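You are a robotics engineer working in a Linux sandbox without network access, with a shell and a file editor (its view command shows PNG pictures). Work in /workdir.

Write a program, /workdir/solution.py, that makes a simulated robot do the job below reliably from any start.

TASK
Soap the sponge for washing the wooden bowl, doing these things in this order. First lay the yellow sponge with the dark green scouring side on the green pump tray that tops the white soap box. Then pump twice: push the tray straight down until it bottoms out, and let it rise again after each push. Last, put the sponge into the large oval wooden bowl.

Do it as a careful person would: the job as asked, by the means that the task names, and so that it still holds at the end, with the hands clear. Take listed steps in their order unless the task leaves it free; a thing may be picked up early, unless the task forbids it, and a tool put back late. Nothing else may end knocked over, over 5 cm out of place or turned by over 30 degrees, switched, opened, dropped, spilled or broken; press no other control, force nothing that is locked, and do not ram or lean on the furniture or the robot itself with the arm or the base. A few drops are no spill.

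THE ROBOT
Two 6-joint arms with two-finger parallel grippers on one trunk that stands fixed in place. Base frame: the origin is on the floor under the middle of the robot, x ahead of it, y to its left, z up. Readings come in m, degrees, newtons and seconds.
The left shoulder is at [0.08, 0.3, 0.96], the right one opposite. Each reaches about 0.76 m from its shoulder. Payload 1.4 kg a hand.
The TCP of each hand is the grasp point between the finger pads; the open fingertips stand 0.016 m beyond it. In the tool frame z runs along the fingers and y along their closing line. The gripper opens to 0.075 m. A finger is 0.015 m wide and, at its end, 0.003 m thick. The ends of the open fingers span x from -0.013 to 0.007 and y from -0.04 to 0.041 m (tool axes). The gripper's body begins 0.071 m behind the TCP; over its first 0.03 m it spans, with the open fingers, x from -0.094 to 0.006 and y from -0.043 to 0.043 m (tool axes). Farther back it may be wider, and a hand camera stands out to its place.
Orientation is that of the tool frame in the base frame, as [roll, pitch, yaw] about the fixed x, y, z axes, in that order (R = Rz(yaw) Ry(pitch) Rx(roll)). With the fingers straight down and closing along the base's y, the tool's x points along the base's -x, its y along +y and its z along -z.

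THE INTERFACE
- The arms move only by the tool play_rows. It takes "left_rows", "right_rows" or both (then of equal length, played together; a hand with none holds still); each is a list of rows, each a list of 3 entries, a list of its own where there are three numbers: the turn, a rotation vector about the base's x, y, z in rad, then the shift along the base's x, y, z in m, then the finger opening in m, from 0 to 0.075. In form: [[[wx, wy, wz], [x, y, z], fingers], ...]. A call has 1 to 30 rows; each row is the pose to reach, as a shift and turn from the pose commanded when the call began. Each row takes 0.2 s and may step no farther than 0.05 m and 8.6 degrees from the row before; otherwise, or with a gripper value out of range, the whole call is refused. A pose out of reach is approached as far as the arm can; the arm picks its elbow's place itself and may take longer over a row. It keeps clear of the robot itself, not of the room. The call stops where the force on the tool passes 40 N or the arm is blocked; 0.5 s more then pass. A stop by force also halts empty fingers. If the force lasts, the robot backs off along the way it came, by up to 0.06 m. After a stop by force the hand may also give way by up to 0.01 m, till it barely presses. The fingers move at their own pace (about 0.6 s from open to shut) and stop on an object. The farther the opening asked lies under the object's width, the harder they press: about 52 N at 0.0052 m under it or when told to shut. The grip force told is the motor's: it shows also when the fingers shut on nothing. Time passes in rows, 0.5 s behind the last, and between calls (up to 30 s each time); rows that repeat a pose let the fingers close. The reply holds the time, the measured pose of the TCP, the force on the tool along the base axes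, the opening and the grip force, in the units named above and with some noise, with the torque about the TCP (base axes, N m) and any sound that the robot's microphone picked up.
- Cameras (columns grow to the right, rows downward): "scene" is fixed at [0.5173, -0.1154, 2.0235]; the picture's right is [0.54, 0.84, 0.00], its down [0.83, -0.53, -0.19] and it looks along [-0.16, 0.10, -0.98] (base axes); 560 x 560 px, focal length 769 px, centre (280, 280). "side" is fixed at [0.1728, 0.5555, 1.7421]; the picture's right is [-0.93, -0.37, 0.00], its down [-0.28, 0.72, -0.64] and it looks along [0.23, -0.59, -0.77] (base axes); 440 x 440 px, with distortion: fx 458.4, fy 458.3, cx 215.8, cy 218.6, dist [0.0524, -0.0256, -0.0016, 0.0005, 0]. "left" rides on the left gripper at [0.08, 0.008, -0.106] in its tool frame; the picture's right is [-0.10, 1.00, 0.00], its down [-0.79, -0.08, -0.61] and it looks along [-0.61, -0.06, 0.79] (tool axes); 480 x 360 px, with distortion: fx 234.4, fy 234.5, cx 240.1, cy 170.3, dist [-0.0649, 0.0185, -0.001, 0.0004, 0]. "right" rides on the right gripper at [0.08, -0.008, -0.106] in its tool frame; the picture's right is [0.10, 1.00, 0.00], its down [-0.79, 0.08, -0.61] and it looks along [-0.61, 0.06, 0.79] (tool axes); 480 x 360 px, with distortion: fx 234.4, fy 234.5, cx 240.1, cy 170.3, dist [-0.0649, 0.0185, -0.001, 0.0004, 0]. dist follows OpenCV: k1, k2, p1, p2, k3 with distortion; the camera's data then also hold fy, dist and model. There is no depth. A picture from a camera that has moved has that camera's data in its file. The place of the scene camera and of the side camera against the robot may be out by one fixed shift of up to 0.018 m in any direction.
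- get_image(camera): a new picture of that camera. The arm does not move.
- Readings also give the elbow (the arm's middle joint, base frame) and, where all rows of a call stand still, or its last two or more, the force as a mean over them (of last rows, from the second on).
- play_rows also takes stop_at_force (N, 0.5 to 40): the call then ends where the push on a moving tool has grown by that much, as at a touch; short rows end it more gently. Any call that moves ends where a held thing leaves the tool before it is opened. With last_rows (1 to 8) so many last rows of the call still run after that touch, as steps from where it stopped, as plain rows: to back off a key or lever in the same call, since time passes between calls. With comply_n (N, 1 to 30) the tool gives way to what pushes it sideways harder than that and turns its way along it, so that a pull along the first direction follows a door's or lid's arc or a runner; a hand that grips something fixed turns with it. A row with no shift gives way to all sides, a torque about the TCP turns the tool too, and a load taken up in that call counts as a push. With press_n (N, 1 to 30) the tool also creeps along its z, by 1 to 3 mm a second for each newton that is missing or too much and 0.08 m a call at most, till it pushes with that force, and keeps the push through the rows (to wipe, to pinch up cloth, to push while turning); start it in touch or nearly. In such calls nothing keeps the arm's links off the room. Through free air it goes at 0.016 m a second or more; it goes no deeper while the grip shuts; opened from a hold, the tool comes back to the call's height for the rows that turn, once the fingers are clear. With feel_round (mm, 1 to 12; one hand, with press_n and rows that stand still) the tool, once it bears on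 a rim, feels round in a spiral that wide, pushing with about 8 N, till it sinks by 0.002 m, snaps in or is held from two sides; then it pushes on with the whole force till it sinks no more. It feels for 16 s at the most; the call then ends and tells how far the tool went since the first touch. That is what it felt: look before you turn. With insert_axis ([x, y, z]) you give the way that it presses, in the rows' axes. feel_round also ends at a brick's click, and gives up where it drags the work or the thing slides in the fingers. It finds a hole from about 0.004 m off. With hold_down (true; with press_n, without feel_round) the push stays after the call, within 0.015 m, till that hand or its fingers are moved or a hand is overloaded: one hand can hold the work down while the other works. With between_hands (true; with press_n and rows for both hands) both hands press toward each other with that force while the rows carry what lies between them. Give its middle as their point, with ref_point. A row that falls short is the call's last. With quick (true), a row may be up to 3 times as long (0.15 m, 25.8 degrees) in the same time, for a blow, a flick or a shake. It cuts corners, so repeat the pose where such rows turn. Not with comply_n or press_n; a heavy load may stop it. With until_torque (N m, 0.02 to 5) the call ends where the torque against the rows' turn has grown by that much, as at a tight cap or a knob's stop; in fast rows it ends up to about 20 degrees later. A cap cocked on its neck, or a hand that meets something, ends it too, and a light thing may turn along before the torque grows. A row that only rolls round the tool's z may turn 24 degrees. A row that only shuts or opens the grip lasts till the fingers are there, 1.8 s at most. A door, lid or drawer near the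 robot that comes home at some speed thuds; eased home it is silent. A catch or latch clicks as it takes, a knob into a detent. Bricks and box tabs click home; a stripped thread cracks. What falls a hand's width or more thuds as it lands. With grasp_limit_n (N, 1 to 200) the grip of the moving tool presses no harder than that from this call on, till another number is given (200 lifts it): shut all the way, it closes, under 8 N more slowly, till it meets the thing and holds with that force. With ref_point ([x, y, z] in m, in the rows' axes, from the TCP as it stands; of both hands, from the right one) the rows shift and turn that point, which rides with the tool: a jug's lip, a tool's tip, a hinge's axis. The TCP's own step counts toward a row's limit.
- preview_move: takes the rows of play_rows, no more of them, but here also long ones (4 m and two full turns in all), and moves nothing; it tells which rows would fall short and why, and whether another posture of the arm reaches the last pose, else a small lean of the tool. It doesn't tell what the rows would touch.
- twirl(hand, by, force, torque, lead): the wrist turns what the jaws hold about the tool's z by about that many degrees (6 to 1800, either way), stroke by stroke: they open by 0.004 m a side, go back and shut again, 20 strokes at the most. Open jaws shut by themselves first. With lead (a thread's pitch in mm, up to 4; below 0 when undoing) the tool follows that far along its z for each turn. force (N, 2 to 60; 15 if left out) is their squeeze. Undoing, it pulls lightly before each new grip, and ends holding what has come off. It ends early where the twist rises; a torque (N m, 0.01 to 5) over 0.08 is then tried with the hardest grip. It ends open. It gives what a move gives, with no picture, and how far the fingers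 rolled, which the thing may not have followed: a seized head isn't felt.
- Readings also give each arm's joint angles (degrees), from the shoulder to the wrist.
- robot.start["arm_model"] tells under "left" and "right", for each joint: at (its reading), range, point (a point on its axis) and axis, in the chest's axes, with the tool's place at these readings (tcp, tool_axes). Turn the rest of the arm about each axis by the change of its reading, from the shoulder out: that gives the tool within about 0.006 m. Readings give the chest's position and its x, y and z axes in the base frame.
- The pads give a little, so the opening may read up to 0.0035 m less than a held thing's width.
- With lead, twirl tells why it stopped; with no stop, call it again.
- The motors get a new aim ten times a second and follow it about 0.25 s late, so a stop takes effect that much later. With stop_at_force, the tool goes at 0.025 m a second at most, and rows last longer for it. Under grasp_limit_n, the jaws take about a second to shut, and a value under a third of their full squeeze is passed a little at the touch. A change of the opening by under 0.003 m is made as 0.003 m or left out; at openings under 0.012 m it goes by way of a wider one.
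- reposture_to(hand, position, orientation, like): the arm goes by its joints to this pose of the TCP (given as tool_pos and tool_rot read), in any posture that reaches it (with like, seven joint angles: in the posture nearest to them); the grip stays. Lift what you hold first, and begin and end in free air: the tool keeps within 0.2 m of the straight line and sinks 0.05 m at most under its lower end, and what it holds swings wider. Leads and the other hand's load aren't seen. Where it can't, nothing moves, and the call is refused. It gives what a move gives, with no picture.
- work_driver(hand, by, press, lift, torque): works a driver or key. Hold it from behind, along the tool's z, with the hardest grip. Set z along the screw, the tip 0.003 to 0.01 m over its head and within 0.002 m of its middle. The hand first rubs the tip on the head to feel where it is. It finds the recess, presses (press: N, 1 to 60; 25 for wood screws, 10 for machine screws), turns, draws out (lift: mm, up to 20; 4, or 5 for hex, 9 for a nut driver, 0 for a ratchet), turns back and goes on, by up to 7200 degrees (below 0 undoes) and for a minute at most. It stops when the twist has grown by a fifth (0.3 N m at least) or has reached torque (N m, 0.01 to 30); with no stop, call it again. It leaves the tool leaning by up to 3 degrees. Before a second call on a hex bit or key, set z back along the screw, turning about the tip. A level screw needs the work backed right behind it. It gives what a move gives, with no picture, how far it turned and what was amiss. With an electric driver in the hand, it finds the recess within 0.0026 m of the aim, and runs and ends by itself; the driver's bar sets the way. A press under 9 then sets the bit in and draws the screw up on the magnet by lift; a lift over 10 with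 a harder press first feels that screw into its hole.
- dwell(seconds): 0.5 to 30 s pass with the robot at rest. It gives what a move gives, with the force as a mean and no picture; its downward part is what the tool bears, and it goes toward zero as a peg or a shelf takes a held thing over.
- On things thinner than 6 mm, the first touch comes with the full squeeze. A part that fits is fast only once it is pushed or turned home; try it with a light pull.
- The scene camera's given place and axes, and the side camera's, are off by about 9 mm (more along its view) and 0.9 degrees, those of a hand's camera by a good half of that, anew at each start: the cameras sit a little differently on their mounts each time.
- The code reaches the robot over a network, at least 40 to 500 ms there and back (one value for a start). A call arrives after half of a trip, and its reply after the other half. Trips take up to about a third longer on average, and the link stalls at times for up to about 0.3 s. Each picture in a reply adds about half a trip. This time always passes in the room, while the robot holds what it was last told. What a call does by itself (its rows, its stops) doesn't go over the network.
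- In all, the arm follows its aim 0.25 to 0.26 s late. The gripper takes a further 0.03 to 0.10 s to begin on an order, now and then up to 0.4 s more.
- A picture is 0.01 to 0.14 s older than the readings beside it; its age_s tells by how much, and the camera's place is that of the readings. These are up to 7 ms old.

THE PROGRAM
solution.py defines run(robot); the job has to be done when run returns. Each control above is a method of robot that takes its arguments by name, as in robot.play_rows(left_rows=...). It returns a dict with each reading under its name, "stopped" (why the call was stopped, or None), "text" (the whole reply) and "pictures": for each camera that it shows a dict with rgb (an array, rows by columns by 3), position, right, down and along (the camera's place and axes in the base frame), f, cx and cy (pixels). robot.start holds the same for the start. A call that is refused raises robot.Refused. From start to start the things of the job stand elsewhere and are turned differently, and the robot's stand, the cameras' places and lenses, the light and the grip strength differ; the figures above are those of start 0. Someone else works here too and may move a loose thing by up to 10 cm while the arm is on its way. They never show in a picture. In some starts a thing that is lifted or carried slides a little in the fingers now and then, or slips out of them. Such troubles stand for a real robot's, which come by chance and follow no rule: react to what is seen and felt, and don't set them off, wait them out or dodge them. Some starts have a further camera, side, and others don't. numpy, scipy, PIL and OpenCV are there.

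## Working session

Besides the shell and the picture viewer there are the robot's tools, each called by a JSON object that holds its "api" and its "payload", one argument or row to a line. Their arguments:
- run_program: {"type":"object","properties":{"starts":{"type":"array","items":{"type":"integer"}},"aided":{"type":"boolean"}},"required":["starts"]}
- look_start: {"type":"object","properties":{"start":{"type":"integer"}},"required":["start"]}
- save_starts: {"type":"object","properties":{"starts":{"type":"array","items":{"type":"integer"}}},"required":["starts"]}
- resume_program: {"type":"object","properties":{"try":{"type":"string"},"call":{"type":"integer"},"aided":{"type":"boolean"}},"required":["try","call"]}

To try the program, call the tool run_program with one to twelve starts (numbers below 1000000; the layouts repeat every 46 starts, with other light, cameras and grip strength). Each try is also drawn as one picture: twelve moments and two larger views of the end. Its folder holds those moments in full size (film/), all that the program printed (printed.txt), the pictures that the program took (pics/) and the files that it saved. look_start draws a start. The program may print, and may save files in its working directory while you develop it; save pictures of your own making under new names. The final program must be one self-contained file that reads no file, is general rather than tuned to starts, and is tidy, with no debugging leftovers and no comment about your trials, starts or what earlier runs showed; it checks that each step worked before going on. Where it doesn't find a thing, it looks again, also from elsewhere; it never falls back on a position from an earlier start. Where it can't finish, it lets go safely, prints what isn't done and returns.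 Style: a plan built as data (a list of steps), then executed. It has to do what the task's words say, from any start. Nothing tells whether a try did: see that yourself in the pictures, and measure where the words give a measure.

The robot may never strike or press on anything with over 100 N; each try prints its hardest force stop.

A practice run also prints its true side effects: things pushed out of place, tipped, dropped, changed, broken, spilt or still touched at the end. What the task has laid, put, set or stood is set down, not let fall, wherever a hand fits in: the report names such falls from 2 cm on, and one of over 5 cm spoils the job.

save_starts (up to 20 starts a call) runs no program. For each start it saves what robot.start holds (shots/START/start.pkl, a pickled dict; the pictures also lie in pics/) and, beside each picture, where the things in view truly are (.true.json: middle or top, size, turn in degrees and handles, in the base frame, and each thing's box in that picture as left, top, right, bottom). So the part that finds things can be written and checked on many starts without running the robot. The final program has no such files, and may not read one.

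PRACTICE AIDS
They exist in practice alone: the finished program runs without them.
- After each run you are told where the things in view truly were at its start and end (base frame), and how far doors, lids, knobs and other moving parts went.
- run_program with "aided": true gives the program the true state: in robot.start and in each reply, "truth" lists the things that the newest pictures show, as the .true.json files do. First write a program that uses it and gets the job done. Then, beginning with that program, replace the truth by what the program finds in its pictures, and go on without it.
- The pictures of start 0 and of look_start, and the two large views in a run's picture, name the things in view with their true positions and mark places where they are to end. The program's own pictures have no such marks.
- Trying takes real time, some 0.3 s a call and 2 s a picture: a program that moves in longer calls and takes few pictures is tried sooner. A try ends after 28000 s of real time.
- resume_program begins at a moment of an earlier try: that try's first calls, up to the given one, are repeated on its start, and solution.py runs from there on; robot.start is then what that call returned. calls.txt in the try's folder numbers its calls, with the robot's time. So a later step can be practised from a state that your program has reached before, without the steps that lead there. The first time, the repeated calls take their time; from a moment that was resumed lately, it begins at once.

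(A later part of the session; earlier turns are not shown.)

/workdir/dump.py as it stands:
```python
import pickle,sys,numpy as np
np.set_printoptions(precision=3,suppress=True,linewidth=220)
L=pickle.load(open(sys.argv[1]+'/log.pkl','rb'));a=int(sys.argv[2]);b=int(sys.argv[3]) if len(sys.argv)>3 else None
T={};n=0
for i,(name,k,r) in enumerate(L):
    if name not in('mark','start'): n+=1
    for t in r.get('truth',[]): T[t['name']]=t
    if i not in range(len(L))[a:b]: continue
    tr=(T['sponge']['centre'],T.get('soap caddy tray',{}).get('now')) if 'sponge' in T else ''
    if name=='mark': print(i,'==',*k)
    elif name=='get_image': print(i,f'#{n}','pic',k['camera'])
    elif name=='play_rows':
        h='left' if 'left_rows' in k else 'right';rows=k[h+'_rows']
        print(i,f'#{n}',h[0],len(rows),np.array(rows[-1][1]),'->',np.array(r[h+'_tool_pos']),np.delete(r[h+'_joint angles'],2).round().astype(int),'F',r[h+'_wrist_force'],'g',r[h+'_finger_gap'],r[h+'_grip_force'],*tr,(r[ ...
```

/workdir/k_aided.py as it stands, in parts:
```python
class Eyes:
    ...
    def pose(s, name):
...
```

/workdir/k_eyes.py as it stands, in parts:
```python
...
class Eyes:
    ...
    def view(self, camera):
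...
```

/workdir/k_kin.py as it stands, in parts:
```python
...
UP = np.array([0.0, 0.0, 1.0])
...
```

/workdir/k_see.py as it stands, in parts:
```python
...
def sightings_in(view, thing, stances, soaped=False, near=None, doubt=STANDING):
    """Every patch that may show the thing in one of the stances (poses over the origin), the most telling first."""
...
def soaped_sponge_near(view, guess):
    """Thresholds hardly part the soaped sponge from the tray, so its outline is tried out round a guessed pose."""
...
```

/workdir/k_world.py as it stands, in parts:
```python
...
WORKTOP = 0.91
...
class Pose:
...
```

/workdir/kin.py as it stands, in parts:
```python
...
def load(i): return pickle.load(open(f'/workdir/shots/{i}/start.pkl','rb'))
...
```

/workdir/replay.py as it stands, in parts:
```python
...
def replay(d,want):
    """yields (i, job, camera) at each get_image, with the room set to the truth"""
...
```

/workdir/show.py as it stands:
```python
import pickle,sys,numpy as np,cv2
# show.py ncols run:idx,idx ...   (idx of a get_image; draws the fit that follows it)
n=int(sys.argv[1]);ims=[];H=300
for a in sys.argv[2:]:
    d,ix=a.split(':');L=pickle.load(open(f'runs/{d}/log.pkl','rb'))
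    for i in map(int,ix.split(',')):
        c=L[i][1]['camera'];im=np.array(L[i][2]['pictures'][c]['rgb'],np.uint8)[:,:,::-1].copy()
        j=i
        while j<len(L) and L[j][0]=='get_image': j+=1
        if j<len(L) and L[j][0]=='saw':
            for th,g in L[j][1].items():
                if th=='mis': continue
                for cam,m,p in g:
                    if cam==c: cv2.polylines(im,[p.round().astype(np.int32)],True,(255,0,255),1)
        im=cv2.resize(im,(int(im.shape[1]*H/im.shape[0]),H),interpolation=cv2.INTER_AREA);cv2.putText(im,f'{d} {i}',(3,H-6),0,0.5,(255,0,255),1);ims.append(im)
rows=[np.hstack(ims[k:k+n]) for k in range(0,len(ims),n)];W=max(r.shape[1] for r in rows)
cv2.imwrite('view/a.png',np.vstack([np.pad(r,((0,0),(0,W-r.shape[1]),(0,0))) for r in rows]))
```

```bash
cd /workdir && python dump.py runs/011_start12 40 62; python dump.py runs/008_start22 0 16; cat runs/011_start12/printed.txt | head -40; python - <<'E'
import pickle,numpy as np
L=pickle.load(open('runs/011_start12/log.pkl','rb'))
for i in (45,46,47,48,49,50,51,52,53,54,55):
    r=L[i][2]
    print(i,L[i][0],[(t['name'][:10],t['centre'],t.get('yaw'),t.get('tilt')) for t in r.get('truth',[]) if 'caddy' in t['name'] and 'centre' in t])
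print(L[51][2]['text'])
E
```

```text
40 #38 l 3 [-0.001 -0.001 -0.01 ] -> [ 0.457 -0.048  0.942] [ 38  32  78  33  71 -34] F [1.5, -1.0, -0.3] g 0.075 0.0 [0.458, -0.045, 0.926] -0.0 
41 #39 l 5 [0. 0. 0.] -> [ 0.458 -0.05   0.944] [ 38  32  78  32  71 -34] F [-1.6, 1.9, 1.8] g 0.0319 9.0 [0.462, -0.045, 0.927] -0.0 stopped in row 2 (left hand): the held thing left the tool; the comman
42 #40 pic left
43 #41 l 5 [0.   0.   0.04] -> [ 0.458 -0.049  0.979] [ 38  32  70  41  71 -34] F [-3.5, 2.5, -2.4] g 0.0317 8.4 [0.462, -0.045, 0.959] -0.0 
44 #42 pic left
45 #43 l 18 [0.121 0.245 0.041] -> [0.579 0.194 1.028] [ 10  43  37  70  72 -51] F [8.7, -2.1, 4.5] g 0.0317 8.3 [0.581, 0.196, 1.011] -0.0 
46 #44 l 2 [-0.     0.003 -0.008] -> [0.579 0.197 1.016] [  9  43  40  68  72 -51] F [6.8, -1.1, 3.4] g 0.0317 8.4 [0.581, 0.199, 0.999] -0.0 
47 #45 pic left
48 #46 pic left
50 #48 l 18 [-0.028 -0.032  0.007] -> [0.549 0.164 1.028] [  9  40  43  73  56 -63] F [6.7, -0.7, 3.4] g 0.0317 8.5 [0.551, 0.163, 1.011] -0.0 
51 #49 l 5 [ 0.004 -0.012 -0.031] -> [0.555 0.155 0.991] [ 10  40  52  64  57 -61] F [7.1, -0.8, 2.4] g 0.0317 8.1 [0.558, 0.157, 0.973] -0.0 
52 #50 l 2 [-0.002 -0.003  0.007] -> [0.553 0.152 0.99 ] [ 10  39  53  63  58 -61] F [0.3, 0.2, -1.2] g 0.0317 8.3 [0.556, 0.155, 0.973] -0.0 
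53 #51 l 2 [ 0.001 -0.001  0.007] -> [0.553 0.152 0.996] [ 10  39  53  63  58 -61] F [2.0, -0.2, -1.5] g 0.0317 7.9 [0.556, 0.154, 0.979] -0.0 
54 #52 pic left
55 #53 l 5 [0. 0. 0.] -> [0.553 0.152 1.002] [ 10  38  52  64  58 -61] F [-2.0, 0.1, -3.0] g 0.0749 0.1 [0.562, 0.149, 0.926] -0.0 
56 #54 l 6 [-0.005  0.021  0.056] -> [0.548 0.171 1.066] [  8  47  21  86  57 -64] F [-4.9, -0.2, -2.8] g 0.0749 0.1 [0.562, 0.149, 0.926] -0.0 
57 #55 pic left
59 #57 l 15 [-0.059  0.022 -0.026] -> [0.491 0.193 1.032] [ -1  17  86  46  35 -54] F [3.7, 0.7, 0.6] g 0.0749 0.1 [0.562, 0.149, 0.926] -0.0 
60 #58 pic left
1 == find the sponge, the soap box and the bowl
2 #1 l 19 [-0.065 -0.088  0.09 ] -> [0.241 0.211 1.119] [ 27 -21  89  85  91   2] F [-0.7, 1.9, -3.2] g 0.0 42.5 [0.398, -0.096, 0.926] -0.0 
3 #2 r 21 [-0.258  0.089  0.084] -> [ 0.241 -0.209  1.121] [ 27 -21  89  85  91   2] F [0.4, 0.3, -0.1] g 0.0 42.5 [0.398, -0.096, 0.926] -0.0 
4 #3 pic scene
5 #4 pic right
6 #5 pic left
7 #6 pic side
8 == lay the sponge on the tray
9 #7 r 8 [-0.056 -0.091 -0.058] -> [ 0.183 -0.3    1.063] [  0 -38 110  86  90  -1] F [0.2, -0.1, 2.1] g 0.0 42.3 [0.398, -0.096, 0.926] -0.0 
10 #8 l 16 [ 0.147 -0.293 -0.13 ] -> [ 0.387 -0.08   0.993] [48 36 57 58 86 -6] F [-3.1, 4.4, -0.7] g 0.075 0.1 [0.398, -0.096, 0.926] -0.0 
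11 #9 pic left
12 #10 l 3 [ 0.005 -0.007 -0.022] -> [ 0.393 -0.09   0.977] [49 37 58 54 86 -6] F [-0.5, 1.8, 1.6] g 0.075 0.1 [0.398, -0.096, 0.926] -0.0 
13 #11 l 2 [-0.001  0.002 -0.005] -> [ 0.391 -0.088  0.967] [49 37 60 53 87 -6] F [2.3, -1.8, 1.4] g 0.075 0.1 [0.398, -0.096, 0.926] -0.0 
14 #12 l 1 [0.001 0.    0.005] -> [ 0.392 -0.087  0.967] [49 37 60 53 87 -6] F [0.3, 0.4, -1.2] g 0.075 0.0 [0.398, -0.096, 0.926] -0.0 
15 #13 l 1 [ 0.001 -0.     0.004] -> [ 0.393 -0.087  0.968] [49 37 60 53 87 -6] F [5.4, -6.9, 0.8] g 0.075 0.1 [0.398, -0.096, 0.926] -0.0 
== 1 #0 find the sponge, the soap box and the bowl
  13 saw box 0.86/0.85/0.75/0.70 d[ 3  3 -1] 1° bowl 0.65/0.67/0.50/0.45 d[ 7 10  1] -0° sponge 0.94/0.89/0.78/0.61 d[ 7  4 -1] 1°
== 15 #12 lay the sponge on the tray
fetch left inf 61.0 0.026 relay left inf
sweep 0.6949693082382367 right [-0.116 -0.03  -0.   ] 40.00000000000002
  18 saw sponge 0.78 d[-3  3 -1] 1° mis z8 [-1 -2  0]
  27 saw sponge 0.80 d[ 0  3 -1] 2° mis z8 [-1 -2  0]
fetch left 8.4 41.0 0.0 relay left 15.6
  31 saw sponge 0.88 d[-1 -2 -1] 1° mis z10 [-1  0  0]
  off [14.  5. 23.] 1.0
  37 saw sponge 0.92 d[-1 -3 -1] 1° mis z9 [-1  0  0]
  off [0. 1. 2.] 0.0
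  42 gripped l g9.0 32mm true-believed [3 2 1] top 18
  44 lifted l g8.4 32mm true-believed [ 4  1 -2] top 20
seat 0 7.5
  47 vantage l g8.4 32mm true-believed [ 3 -2  1] top 22
  48 saw box 0.51 d[ 2 -2 -2] 1° mis z8 [1 0 0]
seat 0 7.6
  54 release l g7.9 32mm true-believed [ 2 -1  0] top 21
  57 saw sponge 0.59 d[-63  18  46] 1° mis z7 [-1  0  0]
fetch left 8.0 60.0 0.0 relay left 16.0
  60 saw sponge 0.44 d[-53 -46  44] 1° mis z-4 [8 4 0] S
fetch left 8.0 60.0 0.0 relay left 16.1
  63 saw sponge 0.28 d[-83   3  43] 1° mis z-5 [-1 -1  0] S
fetch left 8.0 60.0 0.0 relay left 15.8
  66 saw NONE  S
lay the sponge on the tray: the sponge is not to be seen where it was
  73 saw box 0.82/0.77/0.77/0.70 d[ 5  2 -1] 1° bowl 0.67/0.69/0.65/0.45 d[ 7 10  0] 0° sponge 0.33 d[293 -12   1] -42° S
fetch left inf 61.0 0.026 relay left inf
sweep inf left [-0.038  0.047 -0.   ] 10.000000000000123
lay the sponge on the tray: the sponge lies out of reach
  84 saw box 0.83/0.75/0.74/0.71 d[ 5  3 -1] 1° bowl 0.67/0.71/0.69/0.45 d[ 7 10  0] 0° sponge 0.32 d[293 -11   1] -42° S
fetch left inf 61.0 0.026 relay left inf
sweep inf left [-0.038  0.047 -0.   ] 9.999999999999975
lay the sponge on the tray: the sponge lies out of reach
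  93 saw box 0.83/0.76/0.75/0.73 d[ 4  2 -1] 1° bowl 0.67/0.69/0.65/0.44 d[ 6 10  0] -0° sponge 0.28 d[292 -11   1] -41° S
fetch left inf 61.0 0.026 relay left inf
sweep inf left [-0.039  0.046 -0.   ] 9.99999999999994
lay the sponge on the tray: the sponge lies out of reach
  102 saw box 0.83/0.76/0.74/0.65 d[ 5  2 -1] 1° bowl 0.67/0.68/0.67/0.45 d[ 7 10  0] -0° sponge 0.31 d[293 -12   1] -42° S
45 play_rows [('washing-up', [0.552, 0.157, 0.932], -77.0, 1), ('soap caddy', [0.552, 0.156, 0.955], None, None)]
46 play_rows [('washing-up', [0.552, 0.157, 0.932], -77.0, 1), ('soap caddy', [0.552, 0.156, 0.955], None, None)]
47 get_image [('washing-up', [0.552, 0.157, 0.932], -77.0, 1), ('soap caddy', [0.552, 0.156, 0.955], None, None)]
48 get_image [('washing-up', [0.552, 0.157, 0.932], -77.0, 1), ('soap caddy', [0.552, 0.156, 0.955], None, None)]
49 saw []
50 play_rows [('washing-up', [0.552, 0.157, 0.932], -77.0, 1), ('soap caddy', [0.552, 0.156, 0.955], None, None)]
51 play_rows [('washing-up', [0.489, 0.123, 0.93], -69.0, 0), ('soap caddy', [0.489, 0.123, 0.954], None, None)]
52 play_rows [('washing-up', [0.489, 0.123, 0.93], -69.0, 0), ('soap caddy', [0.489, 0.123, 0.954], None, None)]
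53 play_rows [('washing-up', [0.489, 0.123, 0.93], -69.0, 0), ('soap caddy', [0.489, 0.123, 0.954], None, None)]
54 get_image [('washing-up', [0.489, 0.123, 0.93], -69.0, 0), ('soap caddy', [0.489, 0.123, 0.954], None, None)]
55 play_rows [('washing-up', [0.489, 0.123, 0.93], -69.0, 0), ('soap caddy', [0.489, 0.123, 0.954], None, None)]
time_s: 99.8
left_tool_pos: [0.5554, 0.1549, 0.9905]
left_tool_rot: [171.6, 39.1, 99.0]
left_wrist_force: [7.1, -0.8, 2.4]
left_moment: [-0.03, 0.03, -0.04]
left_finger_gap: 0.0317
left_grip_force: 8.1
left_joint angles: [9.9, 40.2, 0.0, 51.7, 64.2, 57.1, -61.0]
left_elbow: [0.2481, 0.2671, 1.1621]
right_tool_pos: [0.1863, -0.2984, 1.0706]
right_tool_rot: [178.7, 23.0, 179.5]
right_wrist_force: [0.1, -1.0, -0.6]
right_moment: [0.05, 0.02, 0.02]
right_finger_gap: 0.0
right_grip_force: 37.2
right_joint angles: [-1.1, -36.9, 0.0, 107.5, 86.4, 88.5, -0.6]
right_elbow: [-0.078, -0.297, 1.1709]
left joints allow a turn about the tool's z of: [50.0, -180.0]
chest position: [0.0, 0.0, 0.9599]
chest axes: [[1.0, 0.0, 0.0], [0.0, 1.0, 0.0], [0.0, 0.0, 1.0]]
```

```bash
cd /workdir && python show.py 3 011_start12:44,47,48,54,57,60 && python - <<'E'
import cv2,numpy as np
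a=[cv2.imread(f'runs/011_start12/film/{n}') for n in ('04_81s.png','05_92s.png','06_117s.png')]
print([x.shape for x in a])
cv2.imwrite('view/b.png',np.hstack(a))
E
cat runs/011_start12/calls.txt | sed -n 44,56p
```

```text
[(400, 640, 3), (400, 640, 3), (400, 640, 3)]
44 101.1 s play_rows
45 102.3 s play_rows
46 102.6 s get_image
47 104.7 s play_rows
48 106.7 s play_rows
49 107.0 s get_image
50 117.4 s play_rows
51 117.7 s get_image
52 125.1 s play_rows
53 125.4 s get_image
54 131.4 s play_rows
55 131.7 s get_image
56 137.9 s play_rows
```

View /workdir/view/a.png

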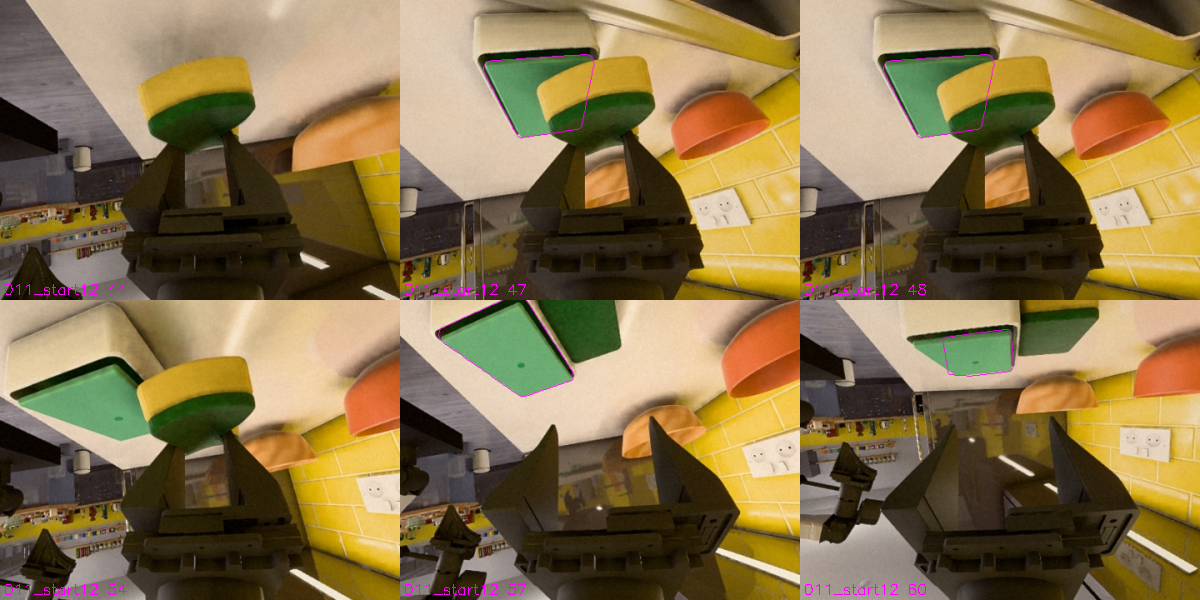

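View /workdir/view/b.png

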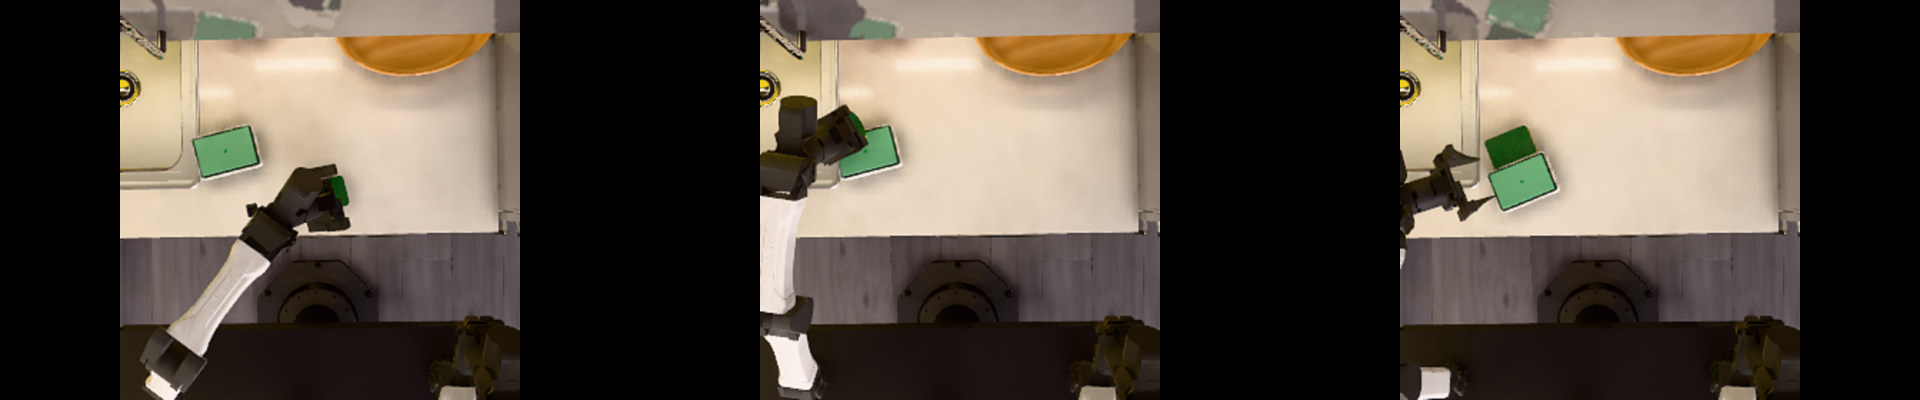

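```bash
cd /workdir && sed -n 38,46p runs/011_start12/calls.txt; cp solution.py old/solution_011.py; cat > solution.py <<'E'
def run(robot):
    def show(r):
        T={t['name']:t for t in r.get('truth',[])}
        b=T.get('washing-up soap caddy',{});s=T.get('sponge',{})
        print(r['time_s'],r['left_tool_pos'],r['left_wrist_force'],b.get('centre'),b.get('yaw'),s.get('centre'),T.get('soap caddy tray',{}).get('now'))
    show(robot.start)
    for i in range(8):
        show(robot.play_rows(left_rows=[[[0,0,0],[0.0005,-0.0015,-0.004],0.032]]))
E
```

```text
38 90.8 s play_rows
39 92.0 s play_rows
40 92.3 s get_image
41 92.7 s get_image
42 98.0 s play_rows
43 99.8 s play_rows
44 101.1 s play_rows
45 102.3 s play_rows
46 102.6 s get_image
```

{"api": "resume_program", "payload": {
  "try": "011_start12",
  "call": 42,
  "aided": true
}}

```text
start 12: the program ran to its end; ended at 106 s after 8 calls; force stops 0; side effects: washing sponge is still touched; picture: runs/012_start12/film.png
truly, at the start (base frame, m): sponge middle [0.573, -0.012, 0.926]; washing-up soap caddy middle [0.552, 0.157, 0.932], turned -77.0 degrees; soap caddy tray middle [0.552, 0.156, 0.955], slid to -0.0 (shut 0.0, open 0.008); wooden dough bowl middle [0.811, -0.234, 0.962], turned -78.0 degrees; linen top drawer middle [0.603, -0.106, 0.755], slid to 0.0 (shut 0.0, open 0.43); sink cupboard right door middle [0.409, 0.351, 0.512], turned to 0.0 degrees (shut 0.0, open 105.0)
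truly, at the end (base frame, m): sponge middle [0.558, 0.157, 0.968]; washing-up soap caddy middle [0.489, 0.124, 0.93], turned -70.0 degrees; soap caddy tray middle [0.489, 0.124, 0.954], slid to -0.0 (shut 0.0, open 0.008); wooden dough bowl middle [0.811, -0.234, 0.962], turned -78.0 degrees; terracotta bowl middle [0.859, 0.11, 0.953], turned -90.0 degrees; linen top drawer middle [0.603, -0.106, 0.755], slid to 0.0 (shut 0.0, open 0.43); kitchen tap lever middle [0.927, 0.279, 1.162], turned to -0.0 degrees (shut 0.0, open 48.0)
truly, parts that move: soap caddy tray slides from 0 (shut) to 8 (open) mm: -0 at the start, -0 to -0 on the way, -0 at the end; linen top drawer slides from 0 (shut) to 430 (open) mm: 0 at the start, 0 to 0 on the way, 0 at the end; sink cupboard right door turns from 0 (shut) to 105 (open) degrees: 0 at the start, 0 to 0 on the way, 0 at the end; linen middle drawer slides from 0 (shut) to 430 (open) mm: 0 at the start, 0 to 0 on the way, 0 at the end; kitchen tap lever turns from 0 (shut) to 48 (open) degrees: -0 at the start, -0 to -0 on the way, -0 at the end
98.0 [0.5488, 0.1639, 1.0282] [5.6, -0.9, 3.0] [0.552, 0.157, 0.932] -77.0 [0.551, 0.163, 1.011] -0.0
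99.0 [0.5495, 0.1635, 1.0192] [3.9, 0.0, 2.4] [0.552, 0.157, 0.932] -77.0 [0.552, 0.163, 1.002] -0.0
100.0 [0.551, 0.1621, 1.0149] [7.3, -0.9, 3.0] [0.552, 0.157, 0.932] -77.0 [0.554, 0.162, 0.998] -0.0
101.0 [0.5512, 0.1616, 1.0063] [1.8, 0.9, 0.7] [0.529, 0.145, 0.932] -73.0 [0.554, 0.162, 0.989] -0.0
102.1 [0.5525, 0.1607, 1.0026] [7.4, -1.4, 2.4] [0.489, 0.124, 0.93] -70.0 [0.555, 0.162, 0.985] -0.0
103.1 [0.5537, 0.1601, 0.9992] [5.7, 0.4, 2.1] [0.489, 0.124, 0.93] -70.0 [0.557, 0.162, 0.982] -0.0
104.1 [0.5542, 0.1593, 0.9953] [9.6, 0.1, 2.9] [0.489, 0.124, 0.93] -70.0 [0.557, 0.161, 0.978] -0.0
105.1 [0.5546, 0.157, 0.9913] [13.5, -0.2, 3.7] [0.489, 0.124, 0.93] -70.0 [0.557, 0.159, 0.974] -0.0
106.2 [0.5544, 0.1555, 0.9853] [6.8, -0.5, 3.2] [0.489, 0.124, 0.93] -70.0 [0.557, 0.157, 0.968] -0.0
```

```bash
cd /workdir && cp old/solution_011.py solution.py; grep -n "gripped\|release\|off\|vantage\|fetch" runs/011_start36/printed.txt | head -20; for r in 010_start0 011_start2 011_start18; do echo $r; grep "gripped\|release" runs/$r/printed.txt; done
```

```text
4:fetch left 11.8 50.0 -0.0 relay left 19.1
6:  off [11.  1. 28.] 2.0
8:  off [1. 3. 2.] 1.0
9:  27 gripped l g6.2 33mm true-believed [ 4 -2  0] top 18
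12:  32 vantage l g5.7 32mm true-believed [ 5 -2 -3] top 21
15:  38 release l g5.4 32mm true-believed [ 7 -2 -4] top 21
31:fetch left 25.8 60.0 -0.0 relay left 16.8
33:  off [ 5.  3. 26.] 3.0
35:  off [1. 1. 0.] 1.0
36:  87 gripped l g3.1 32mm true-believed [ 6  3 -7] top 20
39:fetch left inf 61.0 0.026 relay left inf
43:fetch left inf 61.0 0.026 relay left inf
47:fetch left inf 61.0 0.026 relay left inf
51:fetch left inf 61.0 0.026 relay left inf
55:fetch left inf 61.0 0.026 relay left inf
010_start0
  29 gripped r g9.5 31mm true-believed [-1 -4  1] top 19
  40 release r g8.8 31mm true-believed [ 6 -8 -4] top 20
  91 gripped r g9.1 31mm true-believed [ 8 -5 -3] top 19
  104 release r g8.6 31mm true-believed [ 6  2 -2] top 31
011_start2
  42 gripped l g7.4 34mm true-believed [ 3 -2  0] top 18
  51 release l g7.3 31mm true-believed [2 2 0] top 20
  101 gripped r g7.6 33mm true-believed [ 4  0 -2] top 20
  114 release r g7.5 33mm true-believed [ 6  8 -3] top 27
011_start18
  26 gripped l g3.9 32mm true-believed [ -1 -14   1] top 20
  36 release l g3.2 32mm true-believed [-4 -8  0] top 24
  82 gripped l g5.4 32mm true-believed [ 3 -4 -3] top 20
  92 release l g5.3 32mm true-believed [  4 -11  -8] top 19
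  114 gripped r g7.7 33mm true-believed [ 5 -1  1] top 19
  128 release r g7.6 33mm true-believed [ 4 -2  0] top 28
```

```bash
cd /workdir && python dump.py runs/011_start36 76 92; python show.py 4 010_start0:40,104,29 011_start2:51,114 011_start18:36,128,26 011_start36:38,87,27,82
```

```text
76 #71 l 22 [-0.016 -0.    -0.003] -> [0.613 0.199 1.05 ] [ 12  38  46  51 101  20] F [-8.9, 2.9, -5.1] g 0.075 0.0 [0.65, 0.203, 0.973] -0.0 
77 #72 pic left
79 #74 l 4 [ 0.006 -0.002 -0.026] -> [0.621 0.194 1.012] [ 13  36  60  38 101  18] F [11.3, -2.1, 3.2] g 0.075 0.0 [0.65, 0.203, 0.973] -0.0 
80 #75 l 3 [-0.003  0.003  0.012] -> [0.619 0.196 1.022] [ 13  34  61  37 102  18] F [1.5, 0.4, -0.5] g 0.075 0.1 [0.65, 0.203, 0.973] -0.0 
81 #76 pic left
83 #78 l 5 [ 0.013  0.004 -0.033] -> [0.63  0.197 1.009] [ 12  35  65  30 102  18] F [1.8, -0.6, 2.6] g 0.075 0.0 [0.65, 0.203, 0.973] -0.0 
84 #79 l 4 [ 0.002  0.003 -0.019] -> [0.634 0.202 0.993] [ 12  36  66  29 103  18] F [-6.8, 1.9, -0.6] g 0.075 0.0 [0.65, 0.207, 0.972] 0.0051 
85 #80 l 1 [-0.002 -0.002 -0.003] -> [0.633 0.202 0.991] [ 12  37  65  30 103  18] F [-1.5, 0.6, 2.5] g 0.075 0.2 [0.65, 0.207, 0.973] 0.0054 
86 #81 l 5 [0. 0. 0.] -> [0.635 0.201 0.992] [ 12  37  65  29 102  18] F [-1.4, 0.5, 2.6] g 0.0322 3.1 [0.651, 0.204, 0.967] 0.008 
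87 #82 pic left
88 #83 l 5 [0.   0.   0.04] -> [0.635 0.2   1.007] [ 12  37  61  33 103  18] F [3.3, 0.4, 2.2] g 0.0318 1.1 [0.651, 0.21, 0.977] 0.0011 stopped in row 3 (left hand): the held thing left the tool; the comman
89 #84 l 20 [-0.395  0.01   0.179] -> [0.256 0.21  1.177] [ 28 -18  75  87  95   3] F [1.7, 1.1, 1.0] g 0.075 0.0 [0.657, 0.229, 0.973] -0.0 
90 #85 l 4 [-0.016 -0.     0.009] -> [0.254 0.21  1.178] [ 28 -19  75  87  94   3] F [0.3, -0.6, 1.4] g 0.075 0.0 [0.657, 0.229, 0.973] -0.0 
91 #86 l 4 [-0.014  0.     0.008] -> [0.254 0.21  1.178] [ 28 -19  75  87  94   3] F [0.4, -0.6, 1.0] g 0.075 0.0 [0.657, 0.229, 0.973] -0.0 Traceback (most recent call last):
  File "/workdir/show.py", line 7, in <module>
    c=L[i][1]['camera'];im=np.array(L[i][2]['pictures'][c]['rgb'],np.uint8)[:,:,::-1].copy()
      ~~~~~~~^^^^^^^^^^
KeyError: 'camera'
```

View /workdir/view/a.png

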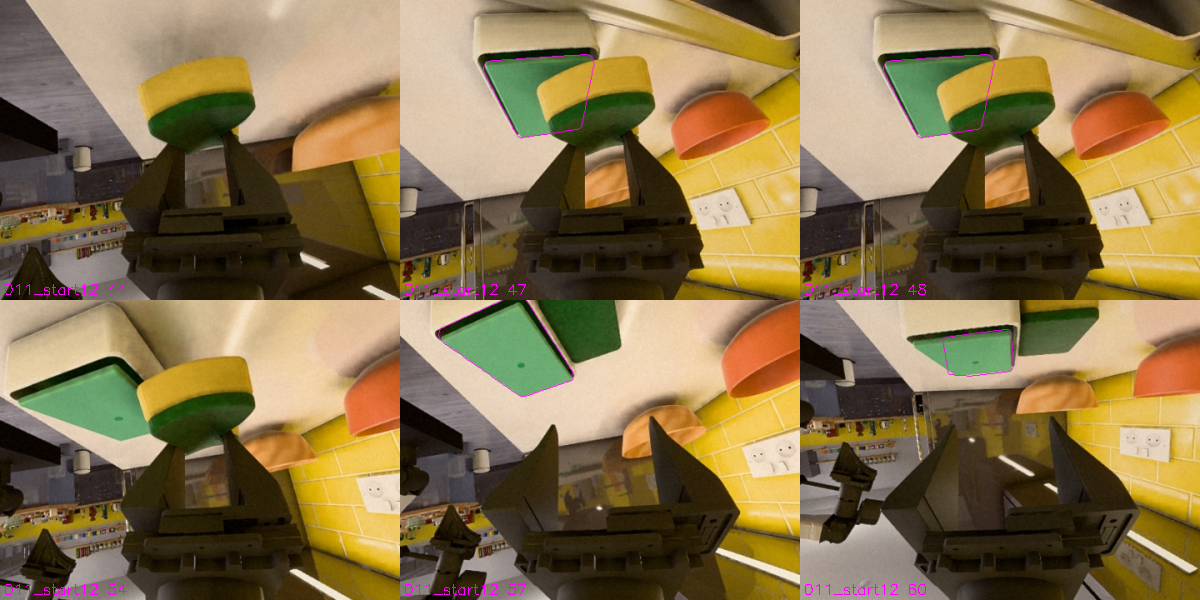

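```bash
cd /workdir && python - <<'E'
s=open('show.py').read()
s=s.replace("        c=L[i][1]['camera']","        while L[i][0]!='get_image': i+=1\n        c=L[i][1]['camera']")
open('show.py','w').write(s)
E
python show.py 4 010_start0:40,104,29 011_start2:51,114 011_start18:36,128,26 011_start36:38,87,27,81
```

```text
(no output)
```

View /workdir/view/a.png

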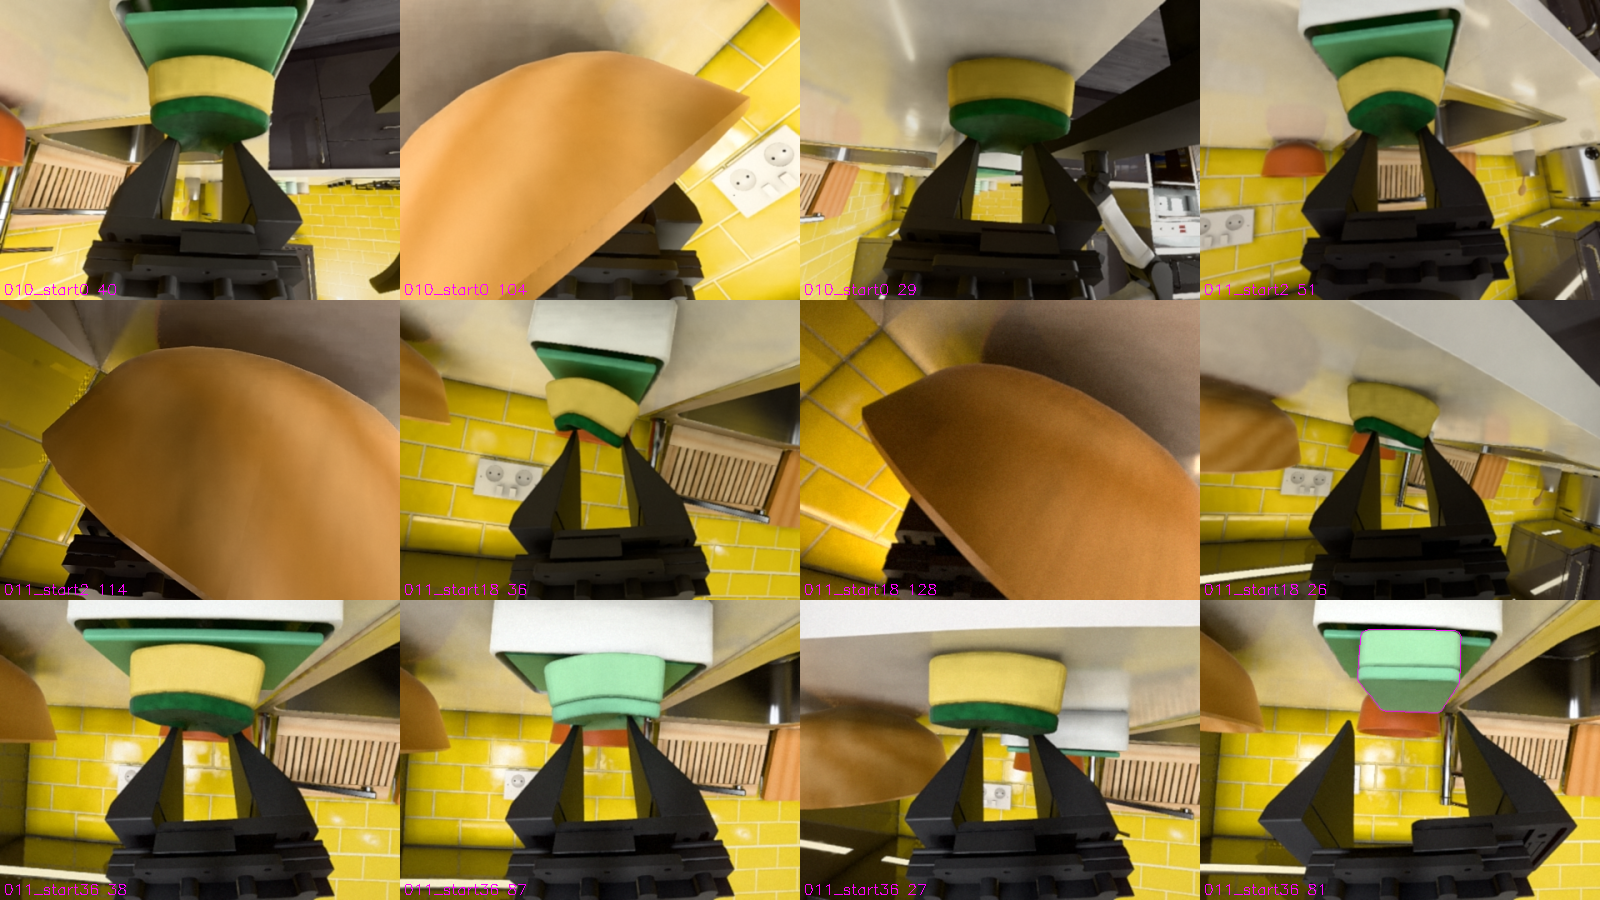

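```bash
cd /workdir && cat replay.py plantest.py; sed -n 1,30p kin.py
```

```text
import sys,time,pickle
exec(open('solution.py').read())
class FR:
    def __init__(s,st): s.start=st;s.Refused=Exception;s.pics={}
    def get_image(s,camera): return {'pictures':{camera:s.pics[camera]}}
def replay(d,want):
    """yields (i, job, camera) at each get_image, with the room set to the truth"""
    L=pickle.load(open('runs/'+d+'/log.pkl','rb'));fr=FR(L[0][2]);lg=Logged(fr);job=Job(lg);lg.saw=lambda *a:None
    job.room.front=0.4;job.room.left=0.2
    for i,(n,k,r) in enumerate(L):
        lg.note(r)
        if n=='play_rows': job.eyes.link.state=r
        if n=='get_image':
            fr.pics[k['camera']]=r['pictures'][k['camera']];lg.log=lg.log[:1]
            for t in('sponge','box','bowl'): setattr(job.room,t,lg.true(t))
            if want(i,L): yield i,job,k['camera'],L
            elif k['camera'] in HANDS and job.arms[k['camera']]['finger_gap']>0.073: job.eyes.view(k['camera'])
import sys,time
from kin import load,truth
exec(open('solution.py').read())
def room_of(T):
    L=Logged.__new__(Logged);L.T=T;r=Room()
    for n in('sponge','box','bowl'): setattr(r,n,L.true(n))
    r.left=max(r.box.pos[1],r.sponge.pos[1]);r.front=min(r.box.pos[0],r.sponge.pos[0],T.get('linen top drawer',{}).get('handles',[[9]])[0][0]+0.06);return r
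if __name__=='__main__':
  for i in map(int,sys.argv[1:]):
    r=room_of(truth(i));t=time.time()
    tools,c=bowl_release(r,'right',HOLDS);t1=time.time();cl=bowl_release(r,'left',HOLDS)[1];t2=time.time();k=c.argmin()
    t3,c3=bowl_release(r,'right',HOLDS[k][None],60)
    g=HOLDS.inverted()
    print(i,r.bowl.pos[:2],'cost %.1f %.1f left %.1f'%(c[k],c3[0],cl.min()),'tilt %.0f back %.0f drop %.0f'%(np.degrees(np.arcsin(g.rot[k,0,2])),-1000*g.pos[k,0],1000*bowl_drop(r.bowl.inverted()@t3[0]@HOLDS[k])),'%.1f %.1f %.1f'%(t1-t,t2-t1,time.time()-t2),'sweep',[np.round(sweep(r,h)[0],1) for h in HANDS])
import numpy as np, pickle, json, glob
from scipy.spatial.transform import Rotation as Rot
def load(i): return pickle.load(open(f'/workdir/shots/{i}/start.pkl','rb'))
def truth(i):
    T={}
    for f in glob.glob(f'/workdir/shots/{i}/pics/*.true.json'):
        for t in json.load(open(f))['things']: T[t['name']]=t
    return T
def rot(a,t):
    a=np.asarray(a,float);a=a/np.linalg.norm(a)
    return Rot.from_rotvec(a*t).as_matrix()
class Arm:
    def __init__(s,start,hand):
        m=start['arm_model'][hand]; k=[0,1,3,4,5,6]
        c=np.array(start['chest position'])
        s.at=np.radians(np.array(m['at'])[k]); s.rng=np.radians(np.array(m['range'])[k])
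        s.P=np.array(m['point'])[k]+c; s.A=np.array(m['axis'])[k]; s.tcp=np.array(m['tcp'])+c; s.R=np.array(m['tool_axes']).T
    def fk(s,q):
        R=np.eye(3);t=np.zeros(3);P=[];A=[]
        for j in range(6):
            P.append(R@s.P[j]+t);A.append(R@s.A[j])
            r=rot(s.A[j],q[j]-s.at[j]); t=t+R@(s.P[j]-r@s.P[j]); R=R@r
        return R@s.tcp+t,R@s.R,np.array(P),np.array(A)
```

```bash
cd /workdir && export OMP_NUM_THREADS=1 && sed -n 36,42p runs/011_start36/printed.txt; python dump.py runs/011_start36 91 100 | cut -c1-60; cat > t.py <<'E'
exec(open('replay.py').read())
for i,job,cam,L in replay('011_start36',lambda i,L:93<=i<=98):
    v=job.eyes.view(cam);r=job.room
    for th,st,so in(('box',WORKTOP,False),('sponge',WORKTOP+0.016,True),('sponge',WORKTOP+0.064,True)):
        S=sightings_in(v,th,[Pose(st*UP,np.eye(3))],so)
        t=getattr(r,th)
        print(i,cam,th,round(st,3),[(round(s.merit,2),((s.pose.pos-t.pos)*1000).round(),round((np.degrees(s.pose.yaw-t.yaw)+90)%180-90)) for s in S[:3]])
    t0=time.time();S=soaped_sponge_near(v,r.sponge);print('   near',[(round(s.merit,2),((s.pose.pos-t.pos)*1000).round()) for s in S],round(time.time()-t0,2))
E
python t.py; python show.py 4 011_start36:93,94,95,96
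```

```text
  87 gripped l g3.1 32mm true-believed [ 6  3 -7] top 20
put the sponge into the bowl: the sponge slipped out of the hand
  97 saw box 0.37/0.25 d[15  3 -9] -60° bowl 0.77/0.73/0.61/0.52 d[  3 -29  -7] -0° sponge 0.47/0.73/0.45/0.40 d[ 14 -25 -30] -1° S
fetch left inf 61.0 0.026 relay left inf
sweep inf left [-0.006  0.06  -0.   ] 9.99999999999994
put the sponge into the bowl: the sponge lies out of reach
  106 saw box 0.37/0.25 d[14  3 -9] -59° bowl 0.77/0.75/0.61/0.51 d[  3 -29  -7] -0° sponge 0.51/0.68/0.49/0.31 d[ 14 -26 -31] -1° S
91 #86 l 4 [-0.014  0.     0.008] -> [0.254 0.21  1.178] [ 2
92 #87 r 30 [0.06  0.094 0.129] -> [ 0.246 -0.201  1.197] [ 
93 #88 r 1 [ 0.    -0.001 -0.002] -> [ 0.246 -0.204  1.192] 
94 #89 pic scene
95 #90 pic side
96 #91 pic left
97 #92 pic right
99 #94 r 13 [-0.015 -0.001 -0.008] -> [ 0.232 -0.205  1.185]
94 scene box 0.91 [(np.float64(0.37), array([22., 39., -0.]), -59), (np.float64(0.19), array([12.,  8.,  0.]), 0), (np.float64(0.19), array([12.,  9.,  0.]), -1)]
94 scene sponge 0.926 [(np.float64(0.47), array([ 20.,  12., -47.]), -2), (np.float64(0.29), array([ 22.,  11., -47.]), -2), (np.float64(0.05), array([ 19., -57., -47.]), -33)]
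94 scene sponge 0.974 [(np.float64(0.58), array([9., 5., 1.]), -2), (np.float64(0.36), array([11.,  4.,  1.]), -2), (np.float64(0.06), array([  6., -25.,   1.]), 58)]
   near [(np.float32(1.0), array([9., 5., 0.]))] 0.52
95 side box 0.91 [(np.float64(0.18), array([4., 1., 0.]), 0), (np.float64(0.14), array([4., 7., 0.]), -56)]
95 side sponge 0.926 [(np.float64(0.45), array([ 19., -19., -47.]), 0), (np.float64(0.13), array([ 20., -21., -47.]), 0), (np.float64(0.06), array([ 12., -34., -46.]), 56)]
95 side sponge 0.974 [(np.float64(0.66), array([ 2., -4.,  1.]), 0), (np.float64(0.09), array([ -6., -12.,   1.]), 0), (np.float64(0.08), array([ -8., -16.,   1.]), 56)]
   near [(np.float32(0.99), array([ 1., -5.,  0.]))] 0.52
96 left box 0.91 [(np.float64(0.25), array([-43.,  17.,   0.]), -55), (np.float64(0.22), array([-47.,  15.,   0.]), -56)]
96 left sponge 0.926 [(np.float64(0.73), array([ 11.,  -0., -47.]), 3), (np.float64(0.25), array([ -8., -12., -47.]), 5), (np.float64(0.19), array([-16., -17., -46.]), 4)]
96 left sponge 0.974 [(np.float64(0.65), array([-23.,   7.,   1.]), -1), (np.float64(0.24), array([-82., -14.,   2.]), 1), (np.float64(0.23), array([-61.,  -9.,   1.]), 3)]
   near [(np.float32(1.0), array([-27.,   7.,  -0.]))] 0.44
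97 right box 0.91 [(np.float64(0.17), array([-16., -28.,   0.]), 8), (np.float64(0.17), array([-11., -23.,   0.]), 8)]
97 right sponge 0.926 [(np.float64(0.4), array([ 66.,  73., -47.]), -2), (np.float64(0.12), array([  4., -41., -47.]), 81), (np.float64(0.1), array([ 39.,  -8., -47.]), 64)]
97 right sponge 0.974 [(np.float64(0.61), array([-18.,  -8.,   1.]), -1), (np.float64(0.17), array([-49., -88.,   1.]), 85), (np.float64(0.13), array([  1., -39.,   1.]), 61)]
   near [] 0.34
```

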